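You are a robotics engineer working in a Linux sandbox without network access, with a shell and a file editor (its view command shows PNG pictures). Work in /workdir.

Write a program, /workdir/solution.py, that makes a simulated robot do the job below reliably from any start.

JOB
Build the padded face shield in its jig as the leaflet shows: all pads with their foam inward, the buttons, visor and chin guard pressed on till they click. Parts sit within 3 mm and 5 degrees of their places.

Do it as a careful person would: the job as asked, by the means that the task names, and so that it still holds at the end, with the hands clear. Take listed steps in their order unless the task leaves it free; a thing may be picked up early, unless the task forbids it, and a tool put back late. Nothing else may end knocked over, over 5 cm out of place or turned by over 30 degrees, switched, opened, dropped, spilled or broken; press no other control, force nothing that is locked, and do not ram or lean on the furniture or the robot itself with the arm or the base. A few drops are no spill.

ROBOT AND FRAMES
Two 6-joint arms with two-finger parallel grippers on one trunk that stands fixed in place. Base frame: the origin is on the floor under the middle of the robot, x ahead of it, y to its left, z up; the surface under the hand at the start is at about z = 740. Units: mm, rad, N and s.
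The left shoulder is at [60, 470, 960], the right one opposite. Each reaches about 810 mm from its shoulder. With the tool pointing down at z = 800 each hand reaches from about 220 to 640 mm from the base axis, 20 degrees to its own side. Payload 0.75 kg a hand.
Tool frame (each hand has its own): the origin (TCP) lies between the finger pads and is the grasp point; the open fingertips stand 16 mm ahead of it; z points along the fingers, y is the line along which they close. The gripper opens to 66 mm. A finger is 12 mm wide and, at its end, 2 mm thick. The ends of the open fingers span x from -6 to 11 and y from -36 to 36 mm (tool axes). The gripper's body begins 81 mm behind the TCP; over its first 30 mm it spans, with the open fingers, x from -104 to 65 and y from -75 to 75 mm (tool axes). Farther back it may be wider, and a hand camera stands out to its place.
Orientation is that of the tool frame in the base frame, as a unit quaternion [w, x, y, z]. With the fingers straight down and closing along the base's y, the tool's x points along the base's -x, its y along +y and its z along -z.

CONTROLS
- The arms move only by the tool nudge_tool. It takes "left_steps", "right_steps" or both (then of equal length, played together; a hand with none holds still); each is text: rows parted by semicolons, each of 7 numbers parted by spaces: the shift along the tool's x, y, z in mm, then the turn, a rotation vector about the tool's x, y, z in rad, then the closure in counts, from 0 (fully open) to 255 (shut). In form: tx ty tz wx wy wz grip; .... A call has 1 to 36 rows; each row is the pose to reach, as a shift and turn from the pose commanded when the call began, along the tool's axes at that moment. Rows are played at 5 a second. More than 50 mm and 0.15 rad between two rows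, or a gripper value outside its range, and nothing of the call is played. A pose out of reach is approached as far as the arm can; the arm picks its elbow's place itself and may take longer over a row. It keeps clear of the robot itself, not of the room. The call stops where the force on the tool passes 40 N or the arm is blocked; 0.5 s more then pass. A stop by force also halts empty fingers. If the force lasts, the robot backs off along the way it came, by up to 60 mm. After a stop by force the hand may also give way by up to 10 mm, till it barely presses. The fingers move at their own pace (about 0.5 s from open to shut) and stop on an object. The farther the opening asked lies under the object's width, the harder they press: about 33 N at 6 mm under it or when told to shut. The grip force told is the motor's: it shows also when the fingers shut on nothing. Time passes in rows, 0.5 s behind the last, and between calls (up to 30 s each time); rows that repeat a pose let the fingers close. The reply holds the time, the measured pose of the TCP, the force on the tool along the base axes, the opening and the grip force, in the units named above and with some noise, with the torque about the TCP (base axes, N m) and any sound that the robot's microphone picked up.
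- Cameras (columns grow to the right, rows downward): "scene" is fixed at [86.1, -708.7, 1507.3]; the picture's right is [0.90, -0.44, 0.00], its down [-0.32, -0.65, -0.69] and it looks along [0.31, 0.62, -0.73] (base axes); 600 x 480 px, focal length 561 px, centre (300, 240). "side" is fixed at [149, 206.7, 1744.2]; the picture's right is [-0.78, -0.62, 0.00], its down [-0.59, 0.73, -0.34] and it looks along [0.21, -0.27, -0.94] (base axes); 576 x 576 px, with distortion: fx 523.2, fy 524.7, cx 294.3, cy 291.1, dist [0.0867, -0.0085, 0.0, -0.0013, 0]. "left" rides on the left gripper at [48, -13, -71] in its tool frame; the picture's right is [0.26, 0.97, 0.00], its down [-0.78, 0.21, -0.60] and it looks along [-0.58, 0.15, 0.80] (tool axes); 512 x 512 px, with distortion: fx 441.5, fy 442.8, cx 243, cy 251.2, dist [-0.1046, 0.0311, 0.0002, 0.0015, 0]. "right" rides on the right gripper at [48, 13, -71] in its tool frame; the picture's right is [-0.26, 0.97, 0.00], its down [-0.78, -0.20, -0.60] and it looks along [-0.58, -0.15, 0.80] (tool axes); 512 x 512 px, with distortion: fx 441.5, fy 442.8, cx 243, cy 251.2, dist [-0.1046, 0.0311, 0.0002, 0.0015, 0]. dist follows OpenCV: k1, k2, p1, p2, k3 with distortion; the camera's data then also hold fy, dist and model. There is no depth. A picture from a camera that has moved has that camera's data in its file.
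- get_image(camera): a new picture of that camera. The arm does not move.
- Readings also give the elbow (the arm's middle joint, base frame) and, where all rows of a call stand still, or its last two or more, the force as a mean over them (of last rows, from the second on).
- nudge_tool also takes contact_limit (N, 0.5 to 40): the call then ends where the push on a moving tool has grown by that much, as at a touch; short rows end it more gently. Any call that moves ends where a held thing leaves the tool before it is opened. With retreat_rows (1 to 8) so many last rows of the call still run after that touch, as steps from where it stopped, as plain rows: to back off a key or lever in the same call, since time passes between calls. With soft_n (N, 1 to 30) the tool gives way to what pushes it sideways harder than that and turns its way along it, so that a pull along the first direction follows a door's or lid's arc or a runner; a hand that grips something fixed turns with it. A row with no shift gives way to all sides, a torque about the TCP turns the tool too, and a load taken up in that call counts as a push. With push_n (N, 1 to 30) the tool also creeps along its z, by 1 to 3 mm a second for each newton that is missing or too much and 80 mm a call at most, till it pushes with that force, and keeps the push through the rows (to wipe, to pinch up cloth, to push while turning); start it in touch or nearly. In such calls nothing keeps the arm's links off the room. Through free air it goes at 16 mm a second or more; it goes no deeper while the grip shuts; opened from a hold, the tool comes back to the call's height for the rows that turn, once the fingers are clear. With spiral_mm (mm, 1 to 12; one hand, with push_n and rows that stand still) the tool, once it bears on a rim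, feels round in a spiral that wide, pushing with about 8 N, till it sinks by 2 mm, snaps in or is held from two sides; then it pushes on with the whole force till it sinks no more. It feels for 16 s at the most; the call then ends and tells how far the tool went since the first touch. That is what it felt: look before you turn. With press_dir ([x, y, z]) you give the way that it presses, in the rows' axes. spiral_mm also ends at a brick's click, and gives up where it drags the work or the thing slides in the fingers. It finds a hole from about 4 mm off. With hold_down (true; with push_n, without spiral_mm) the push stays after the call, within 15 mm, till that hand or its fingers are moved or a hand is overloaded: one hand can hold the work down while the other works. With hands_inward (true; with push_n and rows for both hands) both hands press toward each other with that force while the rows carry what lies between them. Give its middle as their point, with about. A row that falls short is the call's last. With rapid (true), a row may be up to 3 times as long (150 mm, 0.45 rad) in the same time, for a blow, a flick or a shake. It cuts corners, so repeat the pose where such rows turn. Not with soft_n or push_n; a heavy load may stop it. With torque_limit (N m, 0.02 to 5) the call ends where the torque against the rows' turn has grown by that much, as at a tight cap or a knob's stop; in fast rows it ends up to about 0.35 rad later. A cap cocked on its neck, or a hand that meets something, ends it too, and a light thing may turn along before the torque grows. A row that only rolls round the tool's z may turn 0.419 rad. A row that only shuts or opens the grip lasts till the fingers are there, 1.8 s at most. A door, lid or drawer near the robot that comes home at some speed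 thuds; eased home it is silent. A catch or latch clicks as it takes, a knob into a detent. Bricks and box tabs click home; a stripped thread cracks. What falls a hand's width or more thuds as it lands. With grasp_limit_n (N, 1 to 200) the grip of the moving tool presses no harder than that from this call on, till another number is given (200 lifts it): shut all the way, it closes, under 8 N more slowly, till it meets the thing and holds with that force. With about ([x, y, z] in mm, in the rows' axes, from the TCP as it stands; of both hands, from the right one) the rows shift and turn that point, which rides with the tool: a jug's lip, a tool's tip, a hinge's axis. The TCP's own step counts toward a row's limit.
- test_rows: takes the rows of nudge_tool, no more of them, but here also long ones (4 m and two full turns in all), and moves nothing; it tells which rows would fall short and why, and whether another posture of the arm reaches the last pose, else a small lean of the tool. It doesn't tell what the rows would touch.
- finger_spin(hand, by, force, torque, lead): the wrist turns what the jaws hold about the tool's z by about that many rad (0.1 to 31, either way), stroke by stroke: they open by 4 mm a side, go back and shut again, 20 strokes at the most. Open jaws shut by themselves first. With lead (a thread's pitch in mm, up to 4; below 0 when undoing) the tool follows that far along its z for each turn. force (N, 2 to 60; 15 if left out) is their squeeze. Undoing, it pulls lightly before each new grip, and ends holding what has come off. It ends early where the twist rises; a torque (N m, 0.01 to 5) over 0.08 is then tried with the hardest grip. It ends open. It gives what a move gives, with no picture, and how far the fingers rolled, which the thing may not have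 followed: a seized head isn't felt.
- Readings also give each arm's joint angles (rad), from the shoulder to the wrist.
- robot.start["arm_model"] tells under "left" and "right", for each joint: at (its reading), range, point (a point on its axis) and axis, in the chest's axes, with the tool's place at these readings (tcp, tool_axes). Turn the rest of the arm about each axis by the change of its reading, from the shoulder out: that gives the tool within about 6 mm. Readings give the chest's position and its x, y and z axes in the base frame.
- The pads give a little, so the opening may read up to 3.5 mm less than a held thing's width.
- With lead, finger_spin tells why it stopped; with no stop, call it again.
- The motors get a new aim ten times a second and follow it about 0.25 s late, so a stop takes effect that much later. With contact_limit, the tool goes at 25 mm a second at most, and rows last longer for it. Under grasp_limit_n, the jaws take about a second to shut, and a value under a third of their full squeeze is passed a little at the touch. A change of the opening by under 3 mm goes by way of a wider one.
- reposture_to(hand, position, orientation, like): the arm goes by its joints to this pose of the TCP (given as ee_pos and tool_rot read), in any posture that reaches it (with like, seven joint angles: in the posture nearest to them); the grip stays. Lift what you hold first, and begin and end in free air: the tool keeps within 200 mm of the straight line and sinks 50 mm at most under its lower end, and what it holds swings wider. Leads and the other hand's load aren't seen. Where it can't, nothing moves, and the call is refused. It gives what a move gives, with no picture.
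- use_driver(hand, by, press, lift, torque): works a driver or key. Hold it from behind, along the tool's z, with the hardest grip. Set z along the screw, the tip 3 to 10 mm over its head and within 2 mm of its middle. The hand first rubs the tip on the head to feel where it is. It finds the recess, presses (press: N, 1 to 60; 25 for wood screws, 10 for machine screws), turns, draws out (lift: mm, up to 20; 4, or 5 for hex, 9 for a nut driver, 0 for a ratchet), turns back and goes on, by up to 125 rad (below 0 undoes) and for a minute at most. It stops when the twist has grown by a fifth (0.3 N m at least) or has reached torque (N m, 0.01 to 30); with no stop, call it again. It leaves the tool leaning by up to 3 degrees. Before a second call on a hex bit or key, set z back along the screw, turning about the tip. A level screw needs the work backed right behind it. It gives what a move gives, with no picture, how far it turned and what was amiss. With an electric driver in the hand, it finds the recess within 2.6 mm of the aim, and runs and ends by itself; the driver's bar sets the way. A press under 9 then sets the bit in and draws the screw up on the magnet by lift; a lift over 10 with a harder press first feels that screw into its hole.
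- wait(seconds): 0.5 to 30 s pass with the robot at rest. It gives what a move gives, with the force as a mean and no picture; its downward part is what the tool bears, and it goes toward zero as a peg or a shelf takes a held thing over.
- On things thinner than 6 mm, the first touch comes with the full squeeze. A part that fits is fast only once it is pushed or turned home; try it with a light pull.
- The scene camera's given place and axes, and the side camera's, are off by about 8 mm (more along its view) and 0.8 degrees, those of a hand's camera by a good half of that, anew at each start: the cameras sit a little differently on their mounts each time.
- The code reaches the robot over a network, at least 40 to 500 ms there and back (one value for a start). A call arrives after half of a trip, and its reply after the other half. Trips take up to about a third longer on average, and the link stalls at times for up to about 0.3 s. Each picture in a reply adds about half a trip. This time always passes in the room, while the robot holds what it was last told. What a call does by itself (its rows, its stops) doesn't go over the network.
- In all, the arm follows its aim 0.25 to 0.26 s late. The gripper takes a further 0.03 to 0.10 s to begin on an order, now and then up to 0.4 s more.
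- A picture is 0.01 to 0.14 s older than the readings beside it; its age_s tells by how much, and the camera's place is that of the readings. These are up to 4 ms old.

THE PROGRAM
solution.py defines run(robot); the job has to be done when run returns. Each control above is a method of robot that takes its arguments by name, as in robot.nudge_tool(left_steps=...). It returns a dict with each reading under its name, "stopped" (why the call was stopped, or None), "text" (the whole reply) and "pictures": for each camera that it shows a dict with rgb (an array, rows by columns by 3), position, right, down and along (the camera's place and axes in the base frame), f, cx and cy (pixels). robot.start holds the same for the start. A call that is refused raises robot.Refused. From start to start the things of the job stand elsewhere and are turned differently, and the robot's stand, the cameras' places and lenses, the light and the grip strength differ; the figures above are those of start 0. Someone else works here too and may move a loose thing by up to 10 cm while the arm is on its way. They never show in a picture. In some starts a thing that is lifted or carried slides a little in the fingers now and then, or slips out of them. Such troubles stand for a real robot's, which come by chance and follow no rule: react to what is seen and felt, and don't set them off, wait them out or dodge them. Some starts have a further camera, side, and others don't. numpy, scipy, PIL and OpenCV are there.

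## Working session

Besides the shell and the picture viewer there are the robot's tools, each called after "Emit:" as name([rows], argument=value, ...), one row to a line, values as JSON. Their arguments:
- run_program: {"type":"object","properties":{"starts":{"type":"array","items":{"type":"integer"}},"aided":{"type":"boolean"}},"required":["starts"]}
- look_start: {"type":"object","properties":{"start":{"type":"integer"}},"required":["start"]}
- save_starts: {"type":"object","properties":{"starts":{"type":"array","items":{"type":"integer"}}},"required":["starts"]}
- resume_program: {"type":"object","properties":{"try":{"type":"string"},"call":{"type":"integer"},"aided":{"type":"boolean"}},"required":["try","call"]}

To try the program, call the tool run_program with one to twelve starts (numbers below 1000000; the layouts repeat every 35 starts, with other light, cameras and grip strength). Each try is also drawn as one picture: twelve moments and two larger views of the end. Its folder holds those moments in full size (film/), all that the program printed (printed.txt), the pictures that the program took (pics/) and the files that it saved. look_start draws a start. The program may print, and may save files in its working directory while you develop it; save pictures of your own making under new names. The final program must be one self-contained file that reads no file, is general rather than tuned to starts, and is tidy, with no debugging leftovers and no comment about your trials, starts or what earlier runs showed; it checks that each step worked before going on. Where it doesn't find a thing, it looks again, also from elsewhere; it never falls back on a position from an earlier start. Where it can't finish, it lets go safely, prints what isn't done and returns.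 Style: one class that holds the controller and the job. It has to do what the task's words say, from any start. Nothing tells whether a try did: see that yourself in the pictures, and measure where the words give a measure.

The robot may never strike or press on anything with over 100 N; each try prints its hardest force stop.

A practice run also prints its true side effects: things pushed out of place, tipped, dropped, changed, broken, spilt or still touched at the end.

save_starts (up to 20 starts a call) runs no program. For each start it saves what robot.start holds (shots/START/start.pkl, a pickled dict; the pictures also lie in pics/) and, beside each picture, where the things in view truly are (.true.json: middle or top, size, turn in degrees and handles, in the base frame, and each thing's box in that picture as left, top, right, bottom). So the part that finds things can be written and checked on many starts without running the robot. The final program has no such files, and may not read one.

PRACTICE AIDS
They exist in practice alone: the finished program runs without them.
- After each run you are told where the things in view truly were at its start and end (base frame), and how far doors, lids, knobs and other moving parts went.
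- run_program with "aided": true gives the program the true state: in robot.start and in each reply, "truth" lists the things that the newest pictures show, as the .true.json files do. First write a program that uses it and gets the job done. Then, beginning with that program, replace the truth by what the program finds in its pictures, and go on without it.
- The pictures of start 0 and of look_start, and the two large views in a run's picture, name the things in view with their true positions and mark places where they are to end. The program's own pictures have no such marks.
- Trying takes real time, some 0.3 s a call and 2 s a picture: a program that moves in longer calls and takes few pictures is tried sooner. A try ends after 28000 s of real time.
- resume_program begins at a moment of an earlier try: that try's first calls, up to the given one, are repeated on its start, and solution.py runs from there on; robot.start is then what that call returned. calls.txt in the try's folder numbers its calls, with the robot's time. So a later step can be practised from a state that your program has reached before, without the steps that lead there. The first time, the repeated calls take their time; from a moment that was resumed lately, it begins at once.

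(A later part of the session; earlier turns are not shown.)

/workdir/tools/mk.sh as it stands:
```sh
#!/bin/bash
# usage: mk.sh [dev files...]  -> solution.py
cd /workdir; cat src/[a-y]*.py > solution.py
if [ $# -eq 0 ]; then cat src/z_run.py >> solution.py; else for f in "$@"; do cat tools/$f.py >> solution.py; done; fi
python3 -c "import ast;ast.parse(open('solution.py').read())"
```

```bash
cd /workdir && cat src/h_plan.py src/h_survey.py
```

```text
    # ------------------------------------------------------------ choosing hand and grip

    def grip_costs(self, arm, thing, place, taking):
        """How awkward it is to take or leave a part at this place, with each of its grips.

        Gives the costs, infinite for what cannot be done, and the tool's poses in the part's frame.
        """
        grips = thing.kind.grips
        cloud = self.obstacles(arm, without=thing, arms=False)
        cloud = np.vstack([cloud, carry(place, thing.solid.cloud)])
        openings = grips.opening if taking else grips.width + RELEASES[0] - 1
        tools = grips.tools if taking else grips.tools[:grips.square]
        joints, costs = self.postures(arm, raised(place @ tools, APPROACH))
        costs = costs.max(0)
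        costs[grips.square:] += grips.skew_cost
        for opening in np.unique(openings):
            some = np.isfinite(costs) & (openings == opening)
            if some.any():
                rooms = self.room(arm, joints[:, some].reshape(-1, 6), opening, cloud)
                fingers, bulk = (room.reshape(len(APPROACH), -1).min(0) for room in rooms)
                costs[some] += np.where((fingers > 0.5) & (bulk > 4),
                                        2 / (fingers + 1e-9) + (12 / (bulk + 1e-9)) ** 2, np.inf)
        return costs.min(0) + grips.cost / 2, tools[costs.argmin(0), np.arange(len(openings))]

    def effort(self, thing, place, taking):
        """The cost of the best hand and grip at this place; high but finite where there is none."""
        return min(HOPELESS, *(self.grip_costs(arm, thing, place, taking)[0].min() for arm in self.arms))

    def plan(self, thing, start, end):
        """The best way to carry a part from one pose to another in one grip."""
        grips, plans = thing.kind.grips, []
        for arm in self.arms:
            taking, taken = self.grip_costs(arm, thing, start, True)
            leaving, left = self.grip_costs(arm, thing, end, False)
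            best = np.argmin(taking + leaving + self.setbacks * self.chance.random(len(taking)))
            plans.append(Record(cost=(taking + leaving)[best], arm=arm, taken=taken[best],
                                held=grips.tools[0, best], width=grips.width[best],
                                opening=grips.opening[best],
                                spin=left[best] @ inverse(grips.tools[0, best])))
        return min(plans, key=lambda plan: plan.cost)

    def destination(self, name, seat=None):
        """Where a part of this name, or the one in this seat, is to lie in the end."""
        if name == "jig":
            return self.where(self.named("jig")[0])
        seat = seat or next(seat for seat in self.seats if seat.name == name)
        return self.destination(seat.base) @ seat.place

    def best_cant(self, thing, seat):
        """The least cant with which a hand can put the part in its seat at ease."""
        return min(seat.cants, key=lambda cant: 15 * tilt(cant) + self.effort(
            thing, self.destination(seat.name, seat) @ cant, False))

    @contextlib.contextmanager
    def supposing(self, thing, place):
        """Plans are made meanwhile as if a loose thing stood at this place."""
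        kept, thing.place = thing.place, place @ inverse(twist(self.state[thing.slot]))
        yield
        thing.place = kept

    def free_places(self, thing):
        """Poses on the bare table where a part may be set down, and how far other things are."""
        cells, bare = MAP[:, :, 0], np.pad(self.tops[1:-1, 1:-1] == TABLE, 1)
        spots = cells[::2, ::2][bare[::2, ::2] & (cells[::2, ::2, 0] < 660)]
        places = flat(*spots.T[..., None], np.arange(12) * np.pi / 6).reshape(-1, 4, 4)
        places = places @ pose(-thing.solid.middles.mean(0) * (1, 1, 0))
        others = [carry(self.where(other), other.solid.cloud) for other in self.things
                  if other is not thing] + [carry(self.destination("jig"), PLATE_GRID)]
        points = carry(places, thinned(thing.solid.cloud * (1, 1, 0), 15))[..., :2]
        edge, gap = (cKDTree(thinned(cloud[:, :2], 5)).query(points)[0].min(1)
                     for cloud in (cells[~bare], np.vstack(others)))
        free = (edge > 29) & (gap > 29)
        return places[free], gap[free]

    def stopover(self, thing, end, penalty=None):
        """The best place to set a part down and take it anew on its way, and what that costs."""
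        start, grips, (places, gaps) = self.where(thing), thing.kind.grips, self.free_places(thing)
        totals = (0.002 * norm(places[:, None, :3, 3] - [start[:3, 3], end[:3, 3]]).sum(1)
                  + (20 if penalty else 2) * np.maximum(1 - gaps / 200, 0) ** 2)
        for place, taking in ((start, True), (end, False)):
            legs = []
            for arm in self.arms:
                costs = self.grip_costs(arm, thing, place, taking)[0]
                some = np.argsort(costs)[:10]
                tools = places[:, None, None] @ grips.tools[:grips.square:2, some]
                legs.append((self.postures(arm, tools)[1] + costs[some] + grips.cost[some] / 2).min((1, 2)))
            totals = totals + np.min(legs, 0)
        options = []
        for _ in range(40):
            if len(options) < 6 and np.isfinite(totals).any():
                place = places[np.argmin(totals)]
                totals[norm((places - place)[:, :2, ::3] * (80, 1)).max(1) < 50] = np.inf
                cost = self.plan(thing, start, place).cost + self.plan(thing, place, end).cost
                if np.isfinite(cost):
                    options.append((cost + (penalty(place) if penalty else 0), place))
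        return min(options, key=lambda option: option[0], default=(np.inf, None))

    def clearing(self, thing, seat):
        """A move that has to come before this step, as a part and its new place, or None.

        The visor is tall. On the table it may bar the way to a part or a seat, and on the frame
        it may bar the way to the chin guard.
        """
        visor, guards = self.named("visor")[0], self.named("chin guard")
        if visor.base or thing is visor and not guards:
            return None
        wanted, seated = guards[0] if thing is visor else thing, self.destination("visor")

        def effort(visor_place, place=self.where(wanted)):
            with self.supposing(visor, visor_place):
                return self.effort(wanted, place, True) + (
                    0 if thing is visor else self.effort(thing, self.over(seat), False))

        bearable = effort(shift(0, 0, 0)) + AWKWARD / 2
        if thing is visor and effort(seated) < bearable:
            return None
        if effort(self.where(visor)) > bearable:
            mover, place = visor, self.stopover(visor, seated, effort)[1]
        elif thing is visor:
            mover, place = wanted, self.stopover(wanted, self.destination(wanted.name),
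                                                 lambda place: effort(seated, place))[1]
        else:
            return None
        return (mover, place) if place is not None and mover.stopovers < MOST_STOPOVERS else None

    # ------------------------------------------------------------ finding things

    def has_gone(self, arm, thing):
        """Whether the picture shows the ground where a thing which could not be tracked should be."""
        paint, chart = PAINTS.index(thing.kind.paint), read_chart(arm.view, self.bodies(arm))
        own = draw([(thing.solid, inverse(self.eye(arm)) @ self.where(thing))]) == paint
        sight = own & chart.clear & (chart.expected == paint)
        bare = (chart.shows[WOOD] | chart.shows[BOARD]) & ~chart.shows[paint]
        if sight.sum() <= 0.3 * own.sum() or bare[sight].mean() < 0.25:
            return False
        return not self.refind(arm, thing, planar(3, 0.05)) and bare[sight].mean() > 0.45

    def add(self, arm, name, place, unseen):
        """Takes in a thing that was sighted, in the stead of an unseen one that it must be."""
        reach = 45 if len(self.named(name)) < self.kinds[name].count else np.inf
        gaps = [(norm((self.where(thing) - place)[:3, 3]), index)
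                for index, thing in enumerate(unseen) if thing.name == name]
        if gaps and min(gaps)[0] < reach:
            self.forget(unseen.pop(min(gaps)[1]))
        if len(self.named(name)) < self.kinds[name].count:
            thing = self.new_thing(name, flat(*place[:2, 3], TABLE, heading(place)), planar(100, 0.5))
            if not self.track(arm, thing, search=SEARCH):
                self.forget(thing)

    def scan(self, arm):
        """Takes a picture, forgets what has gone, finds what is new, and maps the free table."""
        things = sorted(self.things, key=lambda thing: -thing.kind.area)
        unseen = []
        for thing, seen in zip(things, self.look(arm, *things)):
            if not (seen or thing.fitted or thing.holder or thing.name == "jig"):
                if seen is False and self.has_gone(arm, thing):
                    self.forget(thing)
                else:
                    unseen.append(thing)
        for name, kind in self.kinds.items():
            if len(self.named(name)) < kind.count or name in (thing.name for thing in unseen):
                bodies = self.bodies(arm)
                for place, sure in sightings(arm.view, read_chart(arm.view, bodies), kind,
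                                             self.eye(arm), bodies):
                    if sure:
                        self.add(arm, name, place, unseen)
                    else:
                        self.leads[name] = carry(place, kind.solid.middles).mean(0)[:2]
            if not self.named("jig"):
                return
        cells = np.clip(chart_cells(carry(inverse(self.eye(arm)), MAP)), 0, SIDE - 1)
        free = read_chart(arm.view, self.bodies(arm)).free[cells[..., 0], cells[..., 1]]
        self.tops = np.minimum(self.tops, np.where(free, MAP[..., 2], np.inf).min(2))
        self.clutter = clutter_points(self.tops)

    def overlook(self, arm, target, distance):
        """Scans the table round a point, from a place where the camera has not been lately."""
        self.park(self.other(arm))
        joints, costs = self.viewpoints(arm, (*target, TABLE), distance * np.array([1, 1.15, 1.35]),
                                        (0.1, 0.35, 0.6))
        eyes = self.eye(arm, joints)
        costs = (costs + 6 * (np.pi - tilt(eyes)) ** 2 + 0.2 * norm(joints - arm.joints)
                 + 0.01 * norm(eyes[:, :3, 3] - (*target, TABLE)))
        for eye in arm.stations[-8:]:
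            costs += 3 * np.exp(-(norm(eyes[:, :3, 3] - eye) / 120) ** 2)
        arm.opening = OPEN
        if any(self.travel(arm, self.tool(arm, joints[i])) for i in np.argsort(costs)[:4]):
            arm.stations.append(self.eye(arm)[:3, 3])
            self.scan(arm)
            if not arm.mounted:
                self.find_mount(arm)

    def nearer_arm(self, target):
        return self.arms[int(target[1] < 0)]

    def missing(self):
        return [name for name, kind in self.kinds.items() if len(self.named(name)) < kind.count]

    def search(self, names):
        """Follows its leads, and looks the table over, till all things of these names are found."""
        near = next((self.leads[name] for name in names if name in self.leads), RASTER.mean(0))
        spots = list(RASTER[np.argsort(norm(RASTER - near))])
        for view in itertools.count():
            wanted = [name for name in self.missing() if name in names]
            if not (wanted and spots):
                return
            leads = [name for name in wanted if name in self.leads]
            target = self.leads.pop(leads[0]) if leads and view % 4 < 3 else spots.pop(0)
            self.overlook(self.nearer_arm(target), target, 360)

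    def survey(self):
        """Finds the jig, learns on it how both arms are off, and finds the parts."""
        for arm in self.arms:
            if not arm.stations:
                self.find_mount(arm)
                self.reset_aim(arm)
        self.search(["jig"])
        require(self.named("jig"), "the jig is not found")
        middle = self.middle(self.named("jig")[0])
        for arm, spots in zip(self.arms, (QUARTERS[4:], QUARTERS[:4])):
            for target, distance in [(middle, 380), (middle, 280)] + [(spot, 380) for spot in spots]:
                self.overlook(arm, target, distance)
        self.search(self.kinds)
        self.surveyed = True
```

```bash
cd /workdir && cat src/i_hand.py src/j_job.py src/z_run.py
```

```text
    # ------------------------------------------------------------ taking and putting

    def go(self, arm, goal):
        require(self.travel(arm, goal), f"the {arm.name} arm has no free way")

    def park(self, arm):
        goal = flat(300, -450 * arm.side, 1050) @ turn(1, np.pi)
        if norm((self.tool(arm) - goal)[:3, 3]) > 50:
            arm.opening = OPEN
            self.go(arm, goal)

    def rise(self, arm, height):
        self.step(arm, self.postures(arm, raised(self.tool(arm), height))[0] - arm.joints)
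        if not arm.aim_known:
            self.reset_aim(arm)

    def pick(self, thing, plan):
        arm, taken = plan.arm, plan.taken
        self.park(self.other(arm))
        arm.opening = plan.opening
        self.go(arm, raised(self.where(thing) @ taken, 40))
        for heights in ((), (20, 8, 0), (0,)):
            for height in heights:
                self.settle(arm, raised(self.where(thing) @ taken, height), FINGERTIPS[None, :3, 3],
                            tolerance=1.0, rounds=3 if height else 2)
            self.loosen(thing, planar(1, 0.02) / (1 + 2 * len(heights)))
            require(self.look(arm, thing) != [False] or not self.has_gone(arm, thing),
                    f"the {thing.name} is not where it was")
            off = untwist(inverse(taken) @ inverse(self.where(thing)) @ self.tool(arm))
            if abs(off[:3]).max() < 2.5:
                break
        self.fingers(arm, SHUT)
        arm.least_gap = plan.width / 2 - 1
        if not arm.least_gap < arm.gap < plan.width + 2:
            self.fingers(arm, plan.opening)
            raise RuntimeError(f"the fingers have missed the {thing.name}")
        self.anchor(thing, inverse(plan.held @ twist(off * (1, 0, 1, 0, 1, 0))), holder=arm)
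        self.loosen(thing, (0.7, 0.7, 0.7, 0.02, 0.04, 0.02), plan.held @ FINGERTIPS)

    def lift(self, thing):
        self.rise(thing.holder, 30)
        self.look(thing.holder, thing)

    def hold(self, thing):
        """The tool's pose in the frame of the part that it holds."""
        return inverse(self.where(thing)) @ self.tool(thing.holder)

    def carrying(self, thing, place):
        """The goal and the keys for the tool that bring the part in its fingers to a place."""
        hold = self.hold(thing)
        return place @ hold, carry(inverse(hold), thing.kind.keys)

    def bring(self, thing, place):
        goal = self.carrying(thing, place)[0]
        require(np.isfinite(self.postures(thing.holder, goal)[1]), f"the {thing.name} is held amiss")
        self.go(thing.holder, goal)
        self.loosen(thing, JOLT, self.hold(thing) @ FINGERTIPS)

    def over(self, seat, height=0):
        return raised(self.where(seat.on) @ seat.place @ seat.spin, height)

    def offsets(self, thing, place):
        """How far the part's keys lie from where they would with the part at this place."""
        return carry(self.where(thing), thing.kind.keys) - carry(place, thing.kind.keys)

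    def height(self, thing, place):
        return self.offsets(thing, place)[:, 2].mean()

    def lower(self, thing, place, floor, most):
        """Lowers the part to this height over a place. Where it sticks, it pushes harder and harder.

        Ends at a snap, or where the most force does not help.
        """
        arm, push, snaps = thing.holder, 0, self.snaps
        while push <= most and self.snaps == snaps and (before := self.height(thing, place)) > floor:
            goal = raised(place, max(before - 3.5, floor - 1.5))
            self.step(arm, self.correction(arm, *self.carrying(thing, goal))[0], push)
            sunk = before - self.height(thing, place)
            push = 0 if sunk > 2.5 else push + 3 * (sunk < 1)

    def see_load(self, arm, thing, *others):
        """Looks at a held part, and searches the picture for it if it has slid in the fingers."""
        seen = self.look(arm, *others, thing)
        if seen[-1] is False:
            seen[-1] = self.refind(arm, thing, SLIDE, self.hold(thing) @ FINGERTIPS)
        return all(seen)

    def let_go(self, thing, base=None):
        arm = thing.holder
        self.step(arm, np.zeros(6), 1.5)
        place = self.where(thing)
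        self.anchor(thing, inverse(self.where(base)) @ place if base
                    else flat(*place[:2, 3], TABLE, heading(place)), base=base)
        self.loosen(thing, (1, 1, 2, 0.02, 0.02, 0.02) if base else planar(2, 0.04))
        cloud = self.obstacles(arm, arms=False)
        self.fingers(arm, max(arm.gap + RELEASES, key=lambda opening: (
            self.room(arm, arm.joints[None], opening, cloud)[0][0] + 0.2 * opening)))
        self.rise(arm, 35)

    def set_down(self, thing, place):
        arm = thing.holder
        self.bring(thing, raised(place, 35))
        self.see_load(arm, thing)
        self.settle(arm, *self.carrying(thing, raised(place, 12)), 1.0, 3)
        self.lower(thing, place, -3, 3)
        self.let_go(thing)

    def line_up(self, thing, seat):
        """Holds the part over its seat, and looks till it is known well enough how it lies there."""
        arm, hover = thing.holder, seat.gate + seat.hover
        watcher = self.other(arm)
        self.bring(thing, self.over(seat, hover))
        self.loosen(seat.on, planar(0.5, 0.005) / 2)
        sure = self.see_load(arm, thing, seat.on)
        for views in range(5):
            if abs(self.offsets(thing, self.over(seat, hover))).max() > 6:
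                self.bring(thing, self.over(seat, hover))
            watched = self.watch(watcher, thing, seat.on) and self.see_load(watcher, thing, seat.on)
            sure = sure or watched
            doubt = sideways_doubt(thing.kind.keys, self.relation(thing, seat.on)[1])
            if (watched and doubt < seat.doubt * (1 + views / 4)
                    and abs(self.offsets(thing, self.over(seat, hover))).max() < 10):
                return
        require(sure and doubt < 3 * seat.doubt, f"the {thing.name} cannot be lined up")

    def is_in(self, thing, seat):
        """Whether the part has passed the gate of its seat."""
        offsets = self.offsets(thing, self.over(seat))
        return abs(offsets[:, :2]).max() < 6 and -8 < offsets[:, 2].mean() < seat.gate - 3

    def enter(self, thing, seat):
        """Takes the part through the gate. Where it sticks, it looks again, then tries beside."""
        arm, snaps = thing.holder, self.snaps
        for attempt, aside in enumerate(ASIDE):
            if attempt in (0, 1, 5):
                self.line_up(thing, seat)
            self.settle(arm, *self.carrying(thing, self.over(seat, seat.gate + 3.5) @ aside), 0.8, 3)
            self.look(arm, seat.on, thing)
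            self.look(self.other(arm), seat.on, thing)
            self.settle(arm, *self.carrying(thing, self.over(seat, seat.gate + 2) @ aside), rounds=5)
            self.lower(thing, self.over(seat) @ aside, seat.gate - 4, 3)
            if self.snaps > snaps or self.is_in(thing, seat):
                return
            self.rise(arm, 4)
        raise RuntimeError(f"the {thing.name} does not go in")

    def press(self, thing, seat):
        """Pushes a part that has passed the gate all the way home."""
        self.lower(thing, self.over(seat), -4 if seat.snap else -1, seat.snap or 3)
        for along in seat.rubs:
            height = self.height(thing, self.over(seat))
            if abs(along) <= seat.rubs[0] or height > 1.2:
                goal = self.over(seat, height - 2) @ shift(along, 0, 0)
                self.step(thing.holder, self.correction(thing.holder, *self.carrying(thing, goal))[0], 3)

    def put(self, thing, seat):
        """Fits the held part and lets go of it. Tells whether it snapped on."""
        arm, snaps = thing.holder, self.snaps
        try:
            if not self.is_in(thing, seat):
                self.lift(thing)
                self.enter(thing, seat)
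            if self.snaps == snaps:
                self.press(thing, seat)
        except RuntimeError:
            if self.snaps == snaps and (self.has_dropped(arm) or not self.is_in(thing, seat)):
                raise
        self.let_go(thing, seat.on)
        return self.snaps > snaps

    # ------------------------------------------------------------ the job

    def sits(self, thing, seat):
        """Whether the part is known to lie in its seat."""
        sideways, up = np.hsplit(self.offsets(thing, self.where(seat.on) @ seat.place), [2])
        return norm(sideways).max() < 2.5 and abs(up).max() < seat.play

    def verify(self, arm, thing, seat):
        """Looks at a part that this hand has just let go of. Tells whether it lies in its seat."""
        seen = 0
        for view, watcher in enumerate((arm, self.other(arm), arm, arm, self.other(arm))):
            if view < 2 or self.watch(watcher, thing, seat.on):
                seen += bool(self.look(watcher, seat.on, thing)[1]
                             or self.refind(watcher, thing, (3, 3, 3, 0.1, 0.1, 0.1)))
            if view and seen > 1 and self.sits(thing, seat):
                return True
        if not seen:
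            self.forget(thing)
        return False

    def choose(self, seat):
        """The part that is to go into this seat, freshly seen."""
        self.search([seat.name, "visor"] + ["chin guard"] * (seat.name == "visor"))
        loose = [thing for thing in self.named(seat.name) if not thing.fitted]
        require(loose, f"no {seat.name} is found")
        thing = min(loose, key=lambda thing: (
            not thing.base, len(loose) > 1 and self.plan(thing, self.where(thing), self.over(seat)).cost))
        self.overlook(self.nearer_arm(self.middle(thing)), self.middle(thing), 300)
        require(thing in self.things and self.named("visor"), "things are not where they were")
        return thing

    def shift_aside(self, thing, place):
        plan = self.plan(thing, self.where(thing), place)
        self.pick(thing, plan)
        self.lift(thing)
        thing.stopovers += 1
        self.set_down(thing, place @ plan.spin)

    def fill(self, seat):
        """Fits a part into this seat, or brings the job a stage nearer to that."""
        seat.on, seat.spin = self.named(seat.base)[0], np.eye(4)
        thing = self.choose(seat)
        seat.spin = self.best_cant(thing, seat)
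        if move := self.clearing(thing, seat):
            return self.shift_aside(*move)
        plan = self.plan(thing, self.where(thing), self.over(seat))
        if plan.cost > AWKWARD and thing.stopovers < MOST_STOPOVERS:
            cost, place = self.stopover(thing, self.over(seat))
            if cost < plan.cost:
                return self.shift_aside(thing, place)
        require(np.isfinite(plan.cost), f"the {seat.name} cannot be reached")
        seat.spin = seat.spin @ plan.spin
        self.pick(thing, plan)
        if self.put(thing, seat):
            self.look(self.other(plan.arm), seat.on, thing)
        else:
            require(self.verify(plan.arm, thing, seat) and not seat.snap, f"the {seat.name} is not home")
        seat.part, thing.fitted, self.setbacks = thing, True, 0

    def lay_aside(self, thing):
        """Sets a held part down on the nearest free place that the hand can reach."""
        arm, places = thing.holder, self.free_places(thing)[0]
        joints, costs = self.postures(arm, raised(places @ self.hold(thing), APPROACH[:, 0]))
        costs = costs.max(0) + 0.01 * norm((places - self.where(thing))[:, :3, 3])
        some = np.argsort(costs)[:200]
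        rooms = self.room(arm, joints[0, some], arm.gap + RELEASES[1], self.obstacles(arm, arms=False))
        some = some[np.isfinite(costs[some]) & (np.min(rooms, 0) > 10)]
        if len(some):
            return self.set_down(thing, places[some[0]])
        here = self.where(thing)
        self.lower(thing, raised(here, TABLE - here[2, 3]), -3, 3)
        self.let_go(thing)

    def recover(self):
        """Takes both hands up and empties them."""
        for arm in self.arms:
            if self.has_dropped(arm):
                self.forget(arm.load)
            level = self.tool(arm)[2, 3]
            self.rise(arm, np.clip((TABLE + 70 if self.named("visor") else TABLE + 220) - level, 20, 220))
        for arm in self.arms:
            if arm.load:
                self.park(self.other(arm))
                self.lay_aside(arm.load)

    def open_seat(self):
        return next((seat for seat in self.seats if not seat.part), None)

    def retire(self):
        """Empties the hands and takes them clear of the work."""
        self.recover()
        for arm in self.arms:
            self.park(arm)

    def attempt(self, action):
        """Tells whether the action has worked."""
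        try:
            action()
        except (RuntimeError, self.robot.Refused) as trouble:
            print(f"Setback: {trouble}.")
            self.setbacks += 1
            return False
        return True

    def advance(self):
        if self.setbacks:
            self.recover()
        if not self.surveyed:
            self.survey()
        self.fill(self.open_seat())

    def build(self):
        while self.open_seat() and self.setbacks < MOST_SETBACKS:
            self.attempt(self.advance)
        clear = any(self.attempt(self.retire) for _ in range(4))
        undone = [f"fit the {seat.name}" for seat in self.seats if not seat.part]
        undone += ["take the hands clear"] * (not clear)
        print(f"Not done: {', '.join(undone)}." if undone else "The face shield is built.")


def run(robot):
    ShieldBuilder(robot).build()
```

```bash
cd /workdir && cat src/e_vision.py src/f_find.py; cat tools/dev.py tools/x11.py; cat tools/sb.sh
```

```text
# ---------------------------------------------------------------- fitting models to pictures

def tones(rgb):
    """Two colour ratios and the brightness, as logarithms: light and shade change them little."""
    red, green, blue = np.moveaxis(np.log(rgb + 12), -1, 0)
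    return np.stack([red - green, blue - green, 0.3 * green], -1)


def tone_steps():
    """The step in tone where one paint shows against another; none where such edges mislead."""
    steps = TONES[:, None] - TONES
    steps[:, FINGER] = steps[WHITE, [BLACK, WOOD]] = steps[BLACK, WHITE] = steps[GLASS] = 0
    steps[GLASS, [WOOD, BOARD]] = (-0.11, 0.08, -0.08)
    return steps


TONES = tones(np.array(list(COLOURS.values()), float))
TONE_STEPS = tone_steps()
BLOOM = 0.3                       # pixels by which a whole outline may look too wide or too narrow


def read_view(picture):
    rgb = picture["rgb"].astype("f4")
    return Record(rgb=rgb, tones=tones(cv2.GaussianBlur(rgb, (0, 0), 1.2)),
                  size=np.array(rgb.shape[1::-1]), centre=np.array([picture["cx"], picture["cy"]]),
                  focal=np.array([picture["f"], picture.get("fy", picture["f"])]),
                  lens=np.array(picture.get("dist", [0] * 5), float))


def pixels(view, xy):
    """Where rays (x, y, 1) of the camera fall in its picture."""
    x, y = xy[..., 0], xy[..., 1]
    k1, k2, p1, p2, k3 = view.lens
    square = np.minimum(x * x + y * y, 1.5)
    gain = 1 + square * (k1 + square * (k2 + square * k3))
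    return view.centre + view.focal * np.stack(
        [x * gain + 2 * p1 * x * y + p2 * (square + 2 * x * x),
         y * gain + 2 * p2 * x * y + p1 * (square + 2 * y * y)], -1)


def project(view, points, border=4):
    """The rays to points of the camera's frame, and which of them lie in the picture."""
    xy = points[..., :2] / np.maximum(points[..., 2:], 1)
    spots = pixels(view, xy)
    return xy, (points[..., 2] > 15) & ((spots > border) & (spots < view.size - 1 - border)).all(-1)


def rays(xy):
    return np.concatenate([xy, np.ones(xy.shape[:-1] + (1,))], -1)


def sample(image, spots):
    return cv2.remap(image, spots.astype("f4"), None, cv2.INTER_LINEAR,
                     borderMode=cv2.BORDER_REPLICATE)


def outline(view, body, place, others):
    """Points where the body should show against another paint.

    With each come its outward normal in the picture, the step in tone that is expected there, and
    how many pixels it moves along the normal for each entry of a small twist of the body.
    """
    facing = np.einsum("nik,nk->ni", body.faces, body.points - inverse(place)[:3, 3])
    index = np.flatnonzero(facing[:, 0] * facing[:, 1] < 0)
    points = carry(place, body.points[index])
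    xy, inside = project(view, points)
    index, points, xy = index[inside], points[inside], xy[inside]
    planes = np.cross(points, body.ways[index] @ place[:3, :3].T)
    planes *= np.sign(dot(planes, body.faces[index].sum(1) @ place[:3, :3].T))[:, None]
    normals, far, own = unit(planes[:, :2]), points[:, 2], body.edge_paints[index]
    beside = np.vstack([xy + normals * step / view.focal[0] for step in (2, -1, 0.3)])
    depth, paint, owner = (a.reshape(3, -1) for a in cast([(body, place)] + others, rays(beside)))
    steps = TONE_STEPS[own, paint[0]]
    glass = own == GLASS
    grazing = (abs(depth[1] - far) * view.focal[0] / far > 3.5) & ~glass
    keep = (((depth[0] > far - 1.5) | (owner[0] == 0)) & (paint[1] == own) & (owner[1] == 0) & ~grazing
            & (paint[2] == paint[0]) & (depth[2] > far - 3) & (norm(steps) > 0.12))
    pull = np.c_[normals, -dot(normals, xy)] * (view.focal[0] / far[:, None]) @ place[:3, :3]
    slopes = np.c_[pull, np.cross(body.points[index], pull)]
    return Record(xy=xy[keep], normals=normals[keep], slopes=slopes[keep],
                  steps=steps[keep], faint=(glass & (paint[0] != WOOD))[keep])


def likeness(steps, expected):
    """How much of the expected step in tone there is in each step; little in a far greater one."""
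    size = norm(expected)
    return np.minimum(dot(steps, expected) / size ** 2, 3.2 - norm(steps) / size)


def slide(view, line, reach):
    """The shift in the picture, up to the reach, at which the outline fits best."""
    some = slice(None, None, max(1, len(line.xy) // 200))
    spots, normals = pixels(view, line.xy[some]), line.normals[some]
    span = 2.0 * np.arange(-(reach // 2), reach // 2 + 1)
    shifts = grid(span, span).reshape(-1, 2)
    inner, outer = (sample(view.tones, (spots + side * normals)[:, None] + shifts)
                    for side in (-2.5, 2.5))
    score = np.clip(likeness(inner - outer, line.steps[some, None]), -0.3, 0.8).mean(0)
    return shifts[np.argmax(score * (1 - 0.15 * (norm(shifts) / reach) ** 2))]


def find_edges(view, line, reach):
    """How many pixels outside each point of the outline the edge lies, and whether there is one."""
    span = np.arange(-reach - 3, reach + 3.01, 0.5)
    across = line.xy[:, None] + line.normals[:, None] * span[:, None] / view.focal[0]
    profiles = sample(view.rgb, pixels(view, across))
    level = tones(profiles)
    drops, span = likeness(level[:, 4:-8] - level[:, 8:-4], line.steps[:, None]), span[6:-6]
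    best = np.argmax(np.minimum(drops, 1.2) * (1 - 0.4 * (span / (reach + 1)) ** 2), 1)
    rows = np.arange(len(best))
    window = profiles[rows[:, None], best[:, None] + np.arange(13)]
    inner, outer = window[:, :3].mean(1), window[:, -3:].mean(1)
    shading = (9 * np.eye(3) + 0.09 * inner[:, :, None] * inner[:, None]
               + 0.003 * outer[:, :, None] * outer[:, None])
    weights = np.linalg.solve(shading, (outer - inner)[..., None])[..., 0]
    contrast = dot(weights, outer - inner) + 1e-9
    blend = dot(window[:, 2:-2] - inner[:, None], weights[:, None]) / contrast[:, None]
    offsets = span[best] + 0.5 * (0.5 - np.clip(blend, -0.1, 1.1)).sum(1)
    alike = np.minimum(drops[rows, best], likeness(tones(inner) - tones(outer), line.steps))
    return offsets, (alike > 0.2) & (contrast > 30)


def fit(view, body, expected, spread, others, found=np.zeros(6)):
    """Fits a body to the picture's edges, from its expected pose and that pose's covariance.

    Gives the twist found, what the edges tell about it, and the share of the outline that was seen;
    None where too little of the body is in view.
    """
    line = outline(view, body, expected @ twist(found), others)
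    if len(line.xy) < 12:
        return None
    trust = np.linalg.inv(spread + np.diag(np.repeat((1e-4, 1e-8), 3)))
    doubt = np.sqrt(np.percentile(dot(line.slopes @ spread, line.slopes), 90))
    reaches = [r for r in (16, 10, 6) if r < 4 * doubt] + [4, 3, 2]
    if doubt > 2.5:
        moved = line.normals @ slide(view, line, min(3.5 * doubt, 80))
        found = found + np.linalg.solve(9 * trust + line.slopes.T @ line.slopes, line.slopes.T @ moved)
    for reach in reaches:
        if found.any():
            line = outline(view, body, expected @ twist(found), others)
        if len(line.xy) < 12:
            return None
        offsets, seen = find_edges(view, line, reach)
        misfit = offsets
        for width in (reach / 2, reach / 3, max(reach / 5, 0.6)):
            weights = seen / (1 + (misfit / width) ** 2) / max(0.7, reach / 4) ** 2
            common = weights / (weights.sum() + BLOOM ** -2)
            weighted = weights[:, None] * (line.slopes - common @ line.slopes)
            told = weighted.T @ line.slopes
            change = np.linalg.solve(told + trust, weighted.T @ offsets - trust @ found)
            misfit = offsets - line.slopes @ change
            misfit -= common @ misfit
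        found = untwist(twist(found) @ twist(change))
    close, surprise = seen & (abs(misfit) < 1.2), found @ trust @ found
    share = close.sum() / max(12, (close | ~line.faint).sum())
    return Record(twist=found, told=told, pull=(told + trust) @ found, share=share,
                  count=close.sum(), surprise=surprise, line=line,
                  good=bool(share > 0.55 and close.sum() >= 12 and surprise < 40))


def best_fit(view, body, expected, spread, others, tries):
    """The best of several fits, each but the first begun at a pose drawn from the covariance."""
    starts = np.random.default_rng(0).multivariate_normal(np.zeros(6), spread, tries, method="eigh")
    starts[0] = 0
    fits = filter(None, (fit(view, body, expected, spread, others, start) for start in starts))
    return max(fits, key=lambda found: found.count * found.share ** 2, default=None)


# ---------------------------------------------------------------- finding things in pictures

# The tones in which each paint may show, less the tone of the table's wood.
TONE_RANGES = {"wood": ((-0.25, -0.3, -0.2), (0.15, 0.2, 0.15)),
               "board": ((-0.3, 0.14, -0.01), (-0.07, 0.5, 0.3)),
               "blue": ((-3, 0.5, -1), (0.3, 2, 0)),
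               "green": ((-3, -1.5, -0.5), (-0.22, 0.14, 0.02)),
               "red": ((0.3, -0.6, -0.7), (2, 0.45, -0.03)),
               "yellow": ((-0.2, -2.5, -0.25), (0.15, -0.28, 0.15)),
               "orange": ((0.15, -2.5, -0.4), (0.62, 0.15, 0)),
               "black": ((-0.35, 0, -0.7), (0.1, 0.5, -0.17)),
               "white": ((-0.3, 0.1, -0.05), (-0.06, 0.5, 0.3)),
               "glass": ((-0.28, -0.05, -0.16), (-0.07, 0.35, -0.01))}
PITCH, SIDE = 0.0045, 300         # a chart is a picture drawn anew on a square grid of rays
SEARCH = np.diag(np.square((3, 3, 3, 0.04, 0.04, 0.06)))    # how far a match in it may be off
ZONE = (170, -660), (830, 540)    # the corners of the part of the table that is searched


def chart_rays(low=(0, 0), high=(SIDE, SIDE)):
    return rays((grid(*map(np.arange, low, high)) - SIDE / 2) * PITCH)


def chart_cells(points):
    """Where points of the camera's frame fall in its chart."""
    return np.round(points[..., :2] / np.maximum(points[..., 2:], 30) / PITCH + SIDE / 2).astype(int)


def widened(mask, cells):
    return cv2.dilate(mask.astype("u1"), np.ones((2 * cells + 1,) * 2, "u1")) > 0


def draw(bodies, low=(0, 0), high=(SIDE, SIDE)):
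    """The paint that should show in each cell of a part of the chart."""
    ways = chart_rays(low, high)
    return cast(bodies, ways.reshape(-1, 3))[1].reshape(ways.shape[:2])


def read_chart(view, bodies):
    """Where each paint may show, which cells the robot hides, and what the known bodies explain."""
    xy, inside = project(view, 100 * chart_rays())
    inside[[0, -1]] = inside[:, [0, -1]] = False
    seen = sample(view.tones, pixels(view, xy))
    woody = inside & (abs(seen - TONES[WOOD]) < (0.17, 0.28, 0.25)).all(-1)
    seen = seen - (np.median(seen[woody], 0) if woody.any() else TONES[WOOD])
    expected = draw(bodies)
    clear = inside & ~widened(expected == FINGER, 3)
    shows = {PAINTS.index(paint): clear & ((seen > low) & (seen < high)).all(-1)
             for paint, (low, high) in TONE_RANGES.items()}
    shows[WOOD] &= ~(shows[BOARD] | shows[BLACK] | shows[GLASS] & ~widened(expected == GLASS, 4))
    explained = shows[WOOD] | clear & widened((expected != WOOD) & (expected != GLASS), 4)
    specks = cv2.medianBlur(explained.astype("u1"), 5) == 0
    return Record(shows=shows, clear=clear, expected=expected, explained=explained,
                  free=widened(~widened(specks, 7), 6))


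def on_level(eye, cells, height):
    """Where the rays through cells of the chart meet a level."""
    ways = rays((np.array(cells) - SIDE / 2) * PITCH) @ eye[:3, :3].T
    return eye[:3, 3] + ways * (height - eye[2, 3]) / np.minimum(ways[..., 2:], -0.1)


def match(evidence, body, eye, place):
    """Shifts a resting body to where it agrees best with the evidence for its paints."""
    seen = inverse(eye) @ place
    corners = chart_cells(carry(seen, body.hull.corners))
    low, high = corners.min(0), corners.max(0) + 1
    paints, reach = draw([(body, seen)], low, high), (high - low).max() // 2
    size, middle = (high - low + 2 * reach)[::-1], (low + high - 1)[::-1] / 2
    scores = sum(cv2.matchTemplate(cv2.getRectSubPix(evidence[paint], size.tolist(), middle.tolist()),
                                   (paints == paint).astype("f4"), cv2.TM_CCORR)
                 / np.sqrt((paints == paint).sum() + 1) for paint in set(body.paints))
    moved = np.array(np.unravel_index(scores.argmax(), scores.shape)) - reach
    ends = on_level(eye, middle[::-1] + np.outer((0, 1), moved), carry(place, body.middles)[:, 2].mean())
    return scores.max(), pose(ends[1] - ends[0]) @ place


def best_match(evidence, body, eye, middle):
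    """The pose of a body that rests near this point and agrees best with the evidence."""
    centre = pose(body.middles.mean(0) * (1, 1, 0))
    places = flat(*middle, TABLE, np.arange(18) * np.pi / 9) @ inverse(centre)
    for kept, angle in ((4, 0.12), (2, 0.04), (1, 0)):
        best = sorted((match(evidence, body, eye, place) for place in places), key=lambda m: -m[0])
        places = [place @ centre @ turn(2, change) @ inverse(centre)
                  for _, place in best[:kept] for change in (-angle, 0, angle)]
    return places[0]


def blobs(chart, mask, kind, eye):
    """The patches of a mask that lie on the table, free of clutter, and are about a thing's size."""
    _, labels, stats, middles = cv2.connectedComponentsWithStats(cv2.medianBlur(mask.astype("u1"), 3))
    middles = on_level(eye, middles[:, ::-1], TABLE + kind.solid.middles[:, 2].mean())
    sizes = stats[:, cv2.CC_STAT_AREA] * (norm(middles - eye[:3, 3]) * PITCH) ** 2 / kind.area
    inside = ((middles[:, :2] > ZONE[0]) & (middles[:, :2] < ZONE[1])).all(1)
    for label in np.flatnonzero((inside & (sizes > 0.25) & (sizes < 4))[1:]) + 1:
        blob = labels == label
        ring = widened(blob, 7) & ~widened(blob, 3) & chart.clear
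        if chart.explained[ring].sum() > 0.5 * ring.sum():
            yield blob, middles[label, :2]


def sightings(view, chart, kind, eye, others):
    """Poses at which the picture shows things of a kind where none was expected.

    With each comes whether enough of the thing is seen to be sure of it.
    """
    body, paint = kind.solid, PAINTS.index(kind.paint)
    evidence = {p: ((chart.clear & ~widened(chart.expected == p, 3)) * (2 * chart.shows[p] - 1)
                    ).astype("f4") for p in set(body.paints)}
    taken = np.zeros((SIDE, SIDE), bool)
    for blob, middle in blobs(chart, evidence[paint] > 0, kind, eye):
        if taken[blob].any():
            continue
        place = best_match(evidence, body, eye, middle)
        found = fit(view, body, inverse(eye) @ place, SEARCH, others)
        if found and found.good:
            place = place @ twist(found.twist)
            shown = draw([(body, inverse(eye) @ place)])
            own, whole = shown == paint, widened(shown != WOOD, 2)
            if (evidence[paint][own] > 0).sum() > 0.55 * chart.clear[own].sum() and whole[blob].mean() > 0.7:
                taken |= whole
                yield place, found.share > 0.75 and chart.clear[own].mean() > kind.in_view


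# ---------------------------------------------------------------- the map of what else stands there

MAP = grid(np.arange(190, 950, 15), np.arange(-700, 560, 15), TABLE + np.arange(0, 281, 20))
ROOF = grid(np.arange(210, 900, 25), np.arange(-690, 520, 25), [TABLE + 165]).reshape(-1, 3)


def clutter_points(tops):
    """Points on whatever may stand on the table, from the levels above which it was seen to be free.

    Things are taken to rise from their near edge no more steeply than the leaflet, which leans back.
    """
    tops = ndimage.grey_closing(ndimage.grey_opening(tops, 2), 3)
    rows = np.arange(len(tops))[:, None]
    behind = rows - np.maximum.accumulate(np.where(tops == TABLE, rows, -1))
    tops = np.minimum(tops, TABLE + np.where(behind > rows, 0, 10 + 26 * behind))
    lowest = ndimage.grey_erosion(tops, 3)
    levels = MAP[..., 2]
    return MAP[(levels > TABLE) & (levels <= tops[..., None]) & (levels > lowest[..., None] - 20)]


import pickle,time
np.set_printoptions(linewidth=220,suppress=True,precision=2)
NAMES={'shield frame':('frame',90,(-14.45,0)),'back strap':('strap',90,(16,0)),'strap button':('button',0,(0,0)),'wide pad':('wide pad',180,(0,-5)),'temple pad':('temple pad',180,(0,-5)),'shield visor':('visor',90,(31.7,0)),'chin guard':('chin guard',90,(11.5,0))}
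def from_truth(t):
    n,a,(x,y)=NAMES[t['name']]; c=t['centre']
    return n,flat(c[0],c[1],c[2]-t['size'][2]/2,np.radians(t['yaw']+a))@shift(x,y,0)
def show(P): 
    return '(%.1f %.1f %.1f | %.1f %.1f yaw %.1f)'%(*P[:3,3],*np.degrees([np.arcsin(P[2,1]),-np.arcsin(P[2,0]),heading(P)]))
LAST=[0,0]; fit0=fit
def fit(view,body,expected,spread,others,*a):
    LAST[:]=expected,spread; return fit0(view,body,expected,spread,others,*a)
class Tap:
    """robot wrapper that logs"""
    def __init__(s,r): s.r=r; s.start=r.start; s.Refused=r.Refused; s.log=[]; s.n=0; s.truth={}
    def __getattr__(s,k):
        f=getattr(s.r,k)
        def g(**kw):
            o=f(**kw); s.n+=1; s.last=o
            s.log.append((k,kw,{a:b for a,b in o.items() if a!='pictures'}))
            extra=[l for l in o['text'].split('\n') if not l.startswith(('left','right','time_s','chest','stops so far'))]
            if k!='get_image' and (o['stopped'] or extra): print('   #%d'%s.n,k,o['stopped'],extra)
            return o
        return g
class Dev(ShieldBuilder):
    verbose=1
    def __init__(s,robot):
        s.steps=[]; s.np=0; s.marks=[]; s.pics=[]; s.fits=[]; tap=Tap(robot)
        if len(robot.start.get('pictures',{}))<3:
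            rows=';'.join(['0 0 -30 0 0 0 %d'%150]+['0 0 -60 0 0 0 0']*3)
            st=dict(robot.nudge_tool(left_steps=rows,right_steps=rows)); st=dict(robot.wait(seconds=1)); st['pictures']={}; T={}
            for h in ('left','right','scene'):
                r=robot.get_image(camera=h); st['pictures'][h]=r['pictures'][h]; T.update({(t['name'],tuple(t['centre'])):t for t in r.get('truth',[])})
            st['truth']=list(T.values()); tap.start=st; s.np=3; s.pics=[None]*3
        super().__init__(tap)
    def seed(s,jig):
        s.jig=s.new_thing('jig',jig,planar(4,0.01)); s.seats=leaflet_steps()
        for t in s.robot.start['truth']:
            if t['name'] in NAMES:
                n,P=from_truth(t); s.new_thing(n,P,planar(2,0.03))
        for seat in s.seats:
            seat.done=False
            if not s.named(seat.base): continue
            seat.on=s.named(seat.base)[0]
            for t in s.named(seat.name):
                if norm(t.place[:3,3]-(s.where(seat.on)@seat.place)[:3,3])<12 and not t.base:
                    s.anchor(t,seat.place,base=seat.on); s.loosen(t,planar(0.7,0.01)); t.fitted=seat.done=True
        for t in s.things:
            if not t.base: t.place[2,3]=TABLE
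        print('seeded',[(t.name,t.fitted) for t in s.things])
    def say(s,*a): print('   #%d'%s.robot.n,*a)
    def status(s,tag,thing,seat=None):
        seat=seat or s.open_seat()
        if not (seat and hasattr(seat,'on') and thing in s.things): return
        a=thing.holder; sp=s.relation(thing,seat.on)[1]
        F=[o for k,kw,o in s.robot.log[-4:] if k!='get_image']
        print('      %-8s #%d'%(tag,s.robot.n),show(inverse(s.over(seat))@s.where(thing)),'doubt %.2f sdz %.1f'%(sideways_doubt(thing.kind.keys,sp),sp[2,2]**.5),*(('F',np.array(F[-1][a.name+'_contact_force']),'gap',a.gap) if a and F else ()))
    def pick(s,thing,plan):
        seat=s.open_seat(); lean=np.degrees(np.pi-tilt(plan.held))
        s.say('=====',thing.name,plan.arm.name,'cost %.1f'%plan.cost,'w',plan.width,'lean %.0f'%lean,'cant %.0f'%np.degrees(tilt(seat.spin)),'skew %.0f'%np.degrees(heading(plan.taken@inverse(plan.held))),s.middle(thing).round())
        P=s.where(thing); super().pick(thing,plan)
        s.say('picked',untwist(inverse(plan.held)@s.hold(thing))[:3].round(1),'gap',plan.arm.gap)
    def stopover(s,thing,end,*a):
        c,p=super().stopover(thing,end,*a); s.say('stopover %.1f'%c,thing.name,p is not None and p[:2,3].round()); return c,p
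    def line_up(s,thing,seat):
        s.status('lineup',thing)
        try: super().line_up(thing,seat)
        finally: s.status('hover',thing)
    def lower(s,thing,place,floor,most):
        s.status('gate',thing); super().lower(thing,place,floor,most)
        if floor>0 and not s.is_in(thing,s.open_seat()): s.status('stuck',thing)
    def let_go(s,thing,base=None):
        if base: s.status('pressed',thing)
        super().let_go(thing,base)
    def verify(s,arm,thing,seat):
        n=s.np; ok=super().verify(arm,thing,seat); s.status('end%d'%(s.np-n),thing); return ok
    def refind(s,arm,thing,*a):
        P=s.where(thing); f=super().refind(arm,thing,*a); s.say('refind',thing.name,arm.name,f,show(inverse(P)@s.where(thing)) if f else ''); return f
    def forget(s,t): s.say('forget',t.name,s.middle(t)); super().forget(t)
    def new_thing(s,name,place,spread): s.say('new',name,show(place)); return super().new_thing(name,place,spread)
    def snap(s,arm):
        s.flush(); super().snap(arm); s.np+=1
        s.cur=arm.view; s.marks=[]; s.curname='o%03d_%s'%(s.np,arm.name[0])
        s.pics.append(dict(hand=arm.name,joints=[a.joints for a in s.arms],gaps=[a.gap for a in s.arms],n=s.robot.n))
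        if s.verbose: print(' pic',s.curname,'#%d'%s.robot.n,show(s.tool(arm)),'gap',arm.gap)
    cur=None
    def flush(s):
        if s.cur is None: return
        im=cv2.resize((255*(s.cur.rgb/255)**0.75).astype(np.uint8)[...,::-1],None,fx=2,fy=2,interpolation=cv2.INTER_CUBIC)
        for f in s.marks:
            for u in pixels(s.cur,f.line.xy): cv2.circle(im,tuple(((u+0.5)*2-0.5).round().astype(int).tolist()),1,(255,0,255) if f.good else (255,255,0),-1)
        cv2.imwrite(s.curname+'.jpg',im[::-1,::-1],[cv2.IMWRITE_JPEG_QUALITY,88]); s.cur=None
    def measure(s,arm,body,wp,others,*a,**kw):
        nm=lambda body:next((k for k,v in s.kinds.items() if v.solid is body),None) or ('hand' if body is HAND_SOLID else 'forearm' if body is FOREARM_SOLID else ('fingers',round(2*min(abs(body.pieces[0][:,1])),1)))
        f=super().measure(arm,body,wp,others,*a,**kw); name=nm(body)
        if f:
            s.fits.append(dict(pic=s.np,name=name,expected=LAST[0],spread=LAST[1],others=[(nm(b),p) for b,p in others],after=inverse(s.eye(arm))@wp(s.state),eye=s.eye(arm),twist=f.twist,good=f.good,share=f.share,count=f.count,surprise=f.surprise))
            s.marks.append(f)
            if s.verbose: print('    ',name,'ok ' if f.good else 'BAD','share %.2f n %d surprise %.1f'%(f.share,f.count,f.surprise),f.twist[:3].round(1),np.degrees(f.twist[3:]).round(1))
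        return f
    def step(s,arm,change,push=0.0):
        q=arm.joints; a0=arm.aim; o=super().step(arm,change,push)
        if arm.load and s.verbose: s.status('push %d'%push,arm.load)
        s.steps.append((arm.name,q,change,arm.aim,arm.joints,push,a0,s.robot.n))
        return o
    def settle(s,arm,goal,keys,*a,**kw):
        n=s.robot.n; e=super().settle(arm,goal,keys,*a,**kw)
        if s.verbose: print('   settle %d calls, left %.2f'%(s.robot.n-n,e),(carry(s.tool(arm),keys)-carry(goal,keys)).mean(0))
        return e
    def save(s):
        s.flush(); pickle.dump(dict(start={k:v for k,v in s.robot.start.items() if k!='pictures'},log=s.robot.log,steps=s.steps,pics=s.pics,fits=s.fits,state=s.state),open('log.pkl','wb'))
    def view_pose(s,arm,target,dist,yaw,pitch):
        T=turn(2,yaw)@turn(1,np.pi+pitch); C=T@arm.camera
        T[:3,3]=np.array(target)-C[:3,3]-C[:3,2]*dist; return T
import sys,traceback
def run(robot):
    out=sys.stdout; sys.stdout=open('trace.txt','w',buffering=1); t0=time.process_time(); b=None
    try:
        b=Dev(robot); b.verbose=1; b.build()
    except Exception: traceback.print_exc(file=sys.stdout)
    finally:
        sys.stdout.close(); sys.stdout=out
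        if b: b.save()
    L=open('trace.txt').read().split('\n')
    print('calls',b.robot.n,'pics',b.np,'cpu %.0f'%(time.process_time()-t0),'setbacks',sum(l.startswith('Setback') for l in L),'stuck',sum(' stuck ' in l for l in L),L[-2][:150])
#!/bin/bash
# setbacks of a run, with the last pick before each
for d in /workdir/runs/$1_start${2:-*}; do echo "== ${d##*_}"; awk '/=====/{p=$1" "$3" "$4" "$5} /^Setback|Traceback/{s=p" -> "substr($0,10,70); if(s!=o){if(n>1)print "      x"n; print "  "s; n=0} o=s; n++} END{if(n>1)print "      x"n}' $d/trace.txt; done
```

```bash
cd /workdir && tools/mk.sh dev x11 && (time OMP_NUM_THREADS=1 python3 tools/plans.py "[17,23,33,12,15,32]") 2>&1 | tail -80
```

```text
17  20s  Wr3>(520,-370) FAIL the wide pad cannot be reached
23  24s  Wr5>(519,-580)
33  22s  Wl9 Wr2>(310,-70) FAIL the wide pad cannot be reached
12  21s 
15  35s  Wr2>(430,-190) Tr3>(370,-130) Vr2>(340,-100)
32  39s  Wr4>(520,-490) Wr4>(310,-429) Tl8 Vr2>(310,-129)

real	2m42.733s
user	2m38.462s
sys	0m0.320s
```

```bash
cd /workdir && cat tools/plans.py; cat tools/x13.py; ls runs | tail -15; cat runs/032_*/printed.txt | head -80
```

```text
"""offline: the planner alone on all layouts (parts are teleported)"""
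exec(open('/workdir/tools/env3.py').read())
JIGS=pickle.load(open('/workdir/tools/jigs.pkl','rb'))
class P(ShieldBuilder):
    def search(s,n): pass
    def overlook(s,*a): pass
    def look(s,*a): pass
    def lift(s,t): pass
    def pick(s,t,plan): s.last=' %s%s%.0f'%(t.name[0].upper(),plan.arm.name[0],plan.cost); s.cost=plan.cost; s.worst=max(s.worst,plan.cost)
    def set_down(s,t,p): s.anchor(t,p); s.out+=s.last+'>(%d,%d)'%tuple(s.middle(t))
    def put(s,t,seat): s.anchor(t,seat.place,base=seat.on); s.out+=s.last*bool(s.cost>8); return True
seed=int(sys.argv[2]) if len(sys.argv)>2 else 0
for i in eval(sys.argv[1]):
    class R0: Refused=Exception; start=geo.start(i)
    b=P(R0); b.out=''; b.worst=0; J=JIGS[i]; jx,jy=np.round((J[:2,3]-(12,30))/50)*50+(12,30); b.new_thing('jig',flat(jx,jy,TABLE),planar(1,.01))
    for n,Q in true_things(i):
        Q[2,3]=TABLE
        if seed: rng=np.random.default_rng(seed+i+len(b.things)); Q=shift(*rng.normal(0,4,2),0)@Q
        b.new_thing(n,Q,planar(1,.01))
    X,Y=MAP[:,:,0,0],MAP[:,:,0,1]
    junk=sum(np.hypot(X-jx-dx,Y-jy-dy)<42 for dx,dy in ((-52,-560),(-142,-610),(-52,-660),(48,-620)))>0
    b.tops=np.where((X>jx+250)&(abs(Y-jy-30)<230),1020.,np.where((X<max(190,jx-260))|junk|(Y>jy+460),760.,TABLE)); b.clutter=clutter_points(b.tops)
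    t0=time.time()
    try:
        while b.open_seat(): b.fill(b.open_seat())
    except RuntimeError as e: b.out+=' FAIL '+str(e); seat=b.open_seat(); t=b.choose(seat); b.args=(t,b.over(seat)); b.robot=None; pickle.dump(b.__dict__,open('/tmp/f%d.pkl'%i,'wb'))
    print('%2d'%i,b.missing() or '','%.0fs'%(time.time()-t0),b.out,flush=True)
import pickle,re
def run(robot):
    b=ShieldBuilder(robot); rng=np.random.default_rng(1); out=[]
    for arm in b.arms: b.reset_aim(arm)
    while len(out)<700:
        arm=b.arms[len(out)%4>0]
        q=rng.uniform([-1.6,-0.9,2.0,-1.3,0.3,-2.9],[1.6,0.6,2.7,1.3,2.1,2.9]); T=forward(arm.side,q)[1]
        if not np.isfinite(strain(arm.side,T,q)) or T[2,2]>-0.3 or not 745<T[2,3]<1100 or T[0,3]<120: continue
        if (carry(T,HAND_CLOUD)[:,::2]-SHELF).max(1).min()<0: continue
        if norm((carry(T,HAND_CLOUD)-shoulder(arm.side))[:,:2]).min()>130: continue
        mid=q.copy(); mid[1:3]=0.0,1.7; mid[4]=1.4
        path=np.vstack([np.linspace(arm.aim,mid,7)[1:],np.linspace(mid,q,31)[1:]]); T0=forward(arm.side,arm.aim)[1]
        rows=';'.join(' '.join('%.4f'%v for v in r)+' 0' for r in untwist(inverse(T0)@forward(arm.side,path)[1]))
        try: t=robot.test_rows(**{arm.name+'_steps':rows})['text']
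        except robot.Refused as e: t='REF '+str(e)
        out.append((arm.side,path,t))
    pickle.dump(out,open('body.pkl','wb')); print(len(out),sum('body' in o[2] for o in out),sum('REF' in o[2] for o in out))
028_start8
028_start9
029_start33
030_start33
031_start10
031_start11
031_start15
031_start17
031_start20
031_start23
031_start33
031_start4
031_start5
031_start7
032_start17
700 40 0
```

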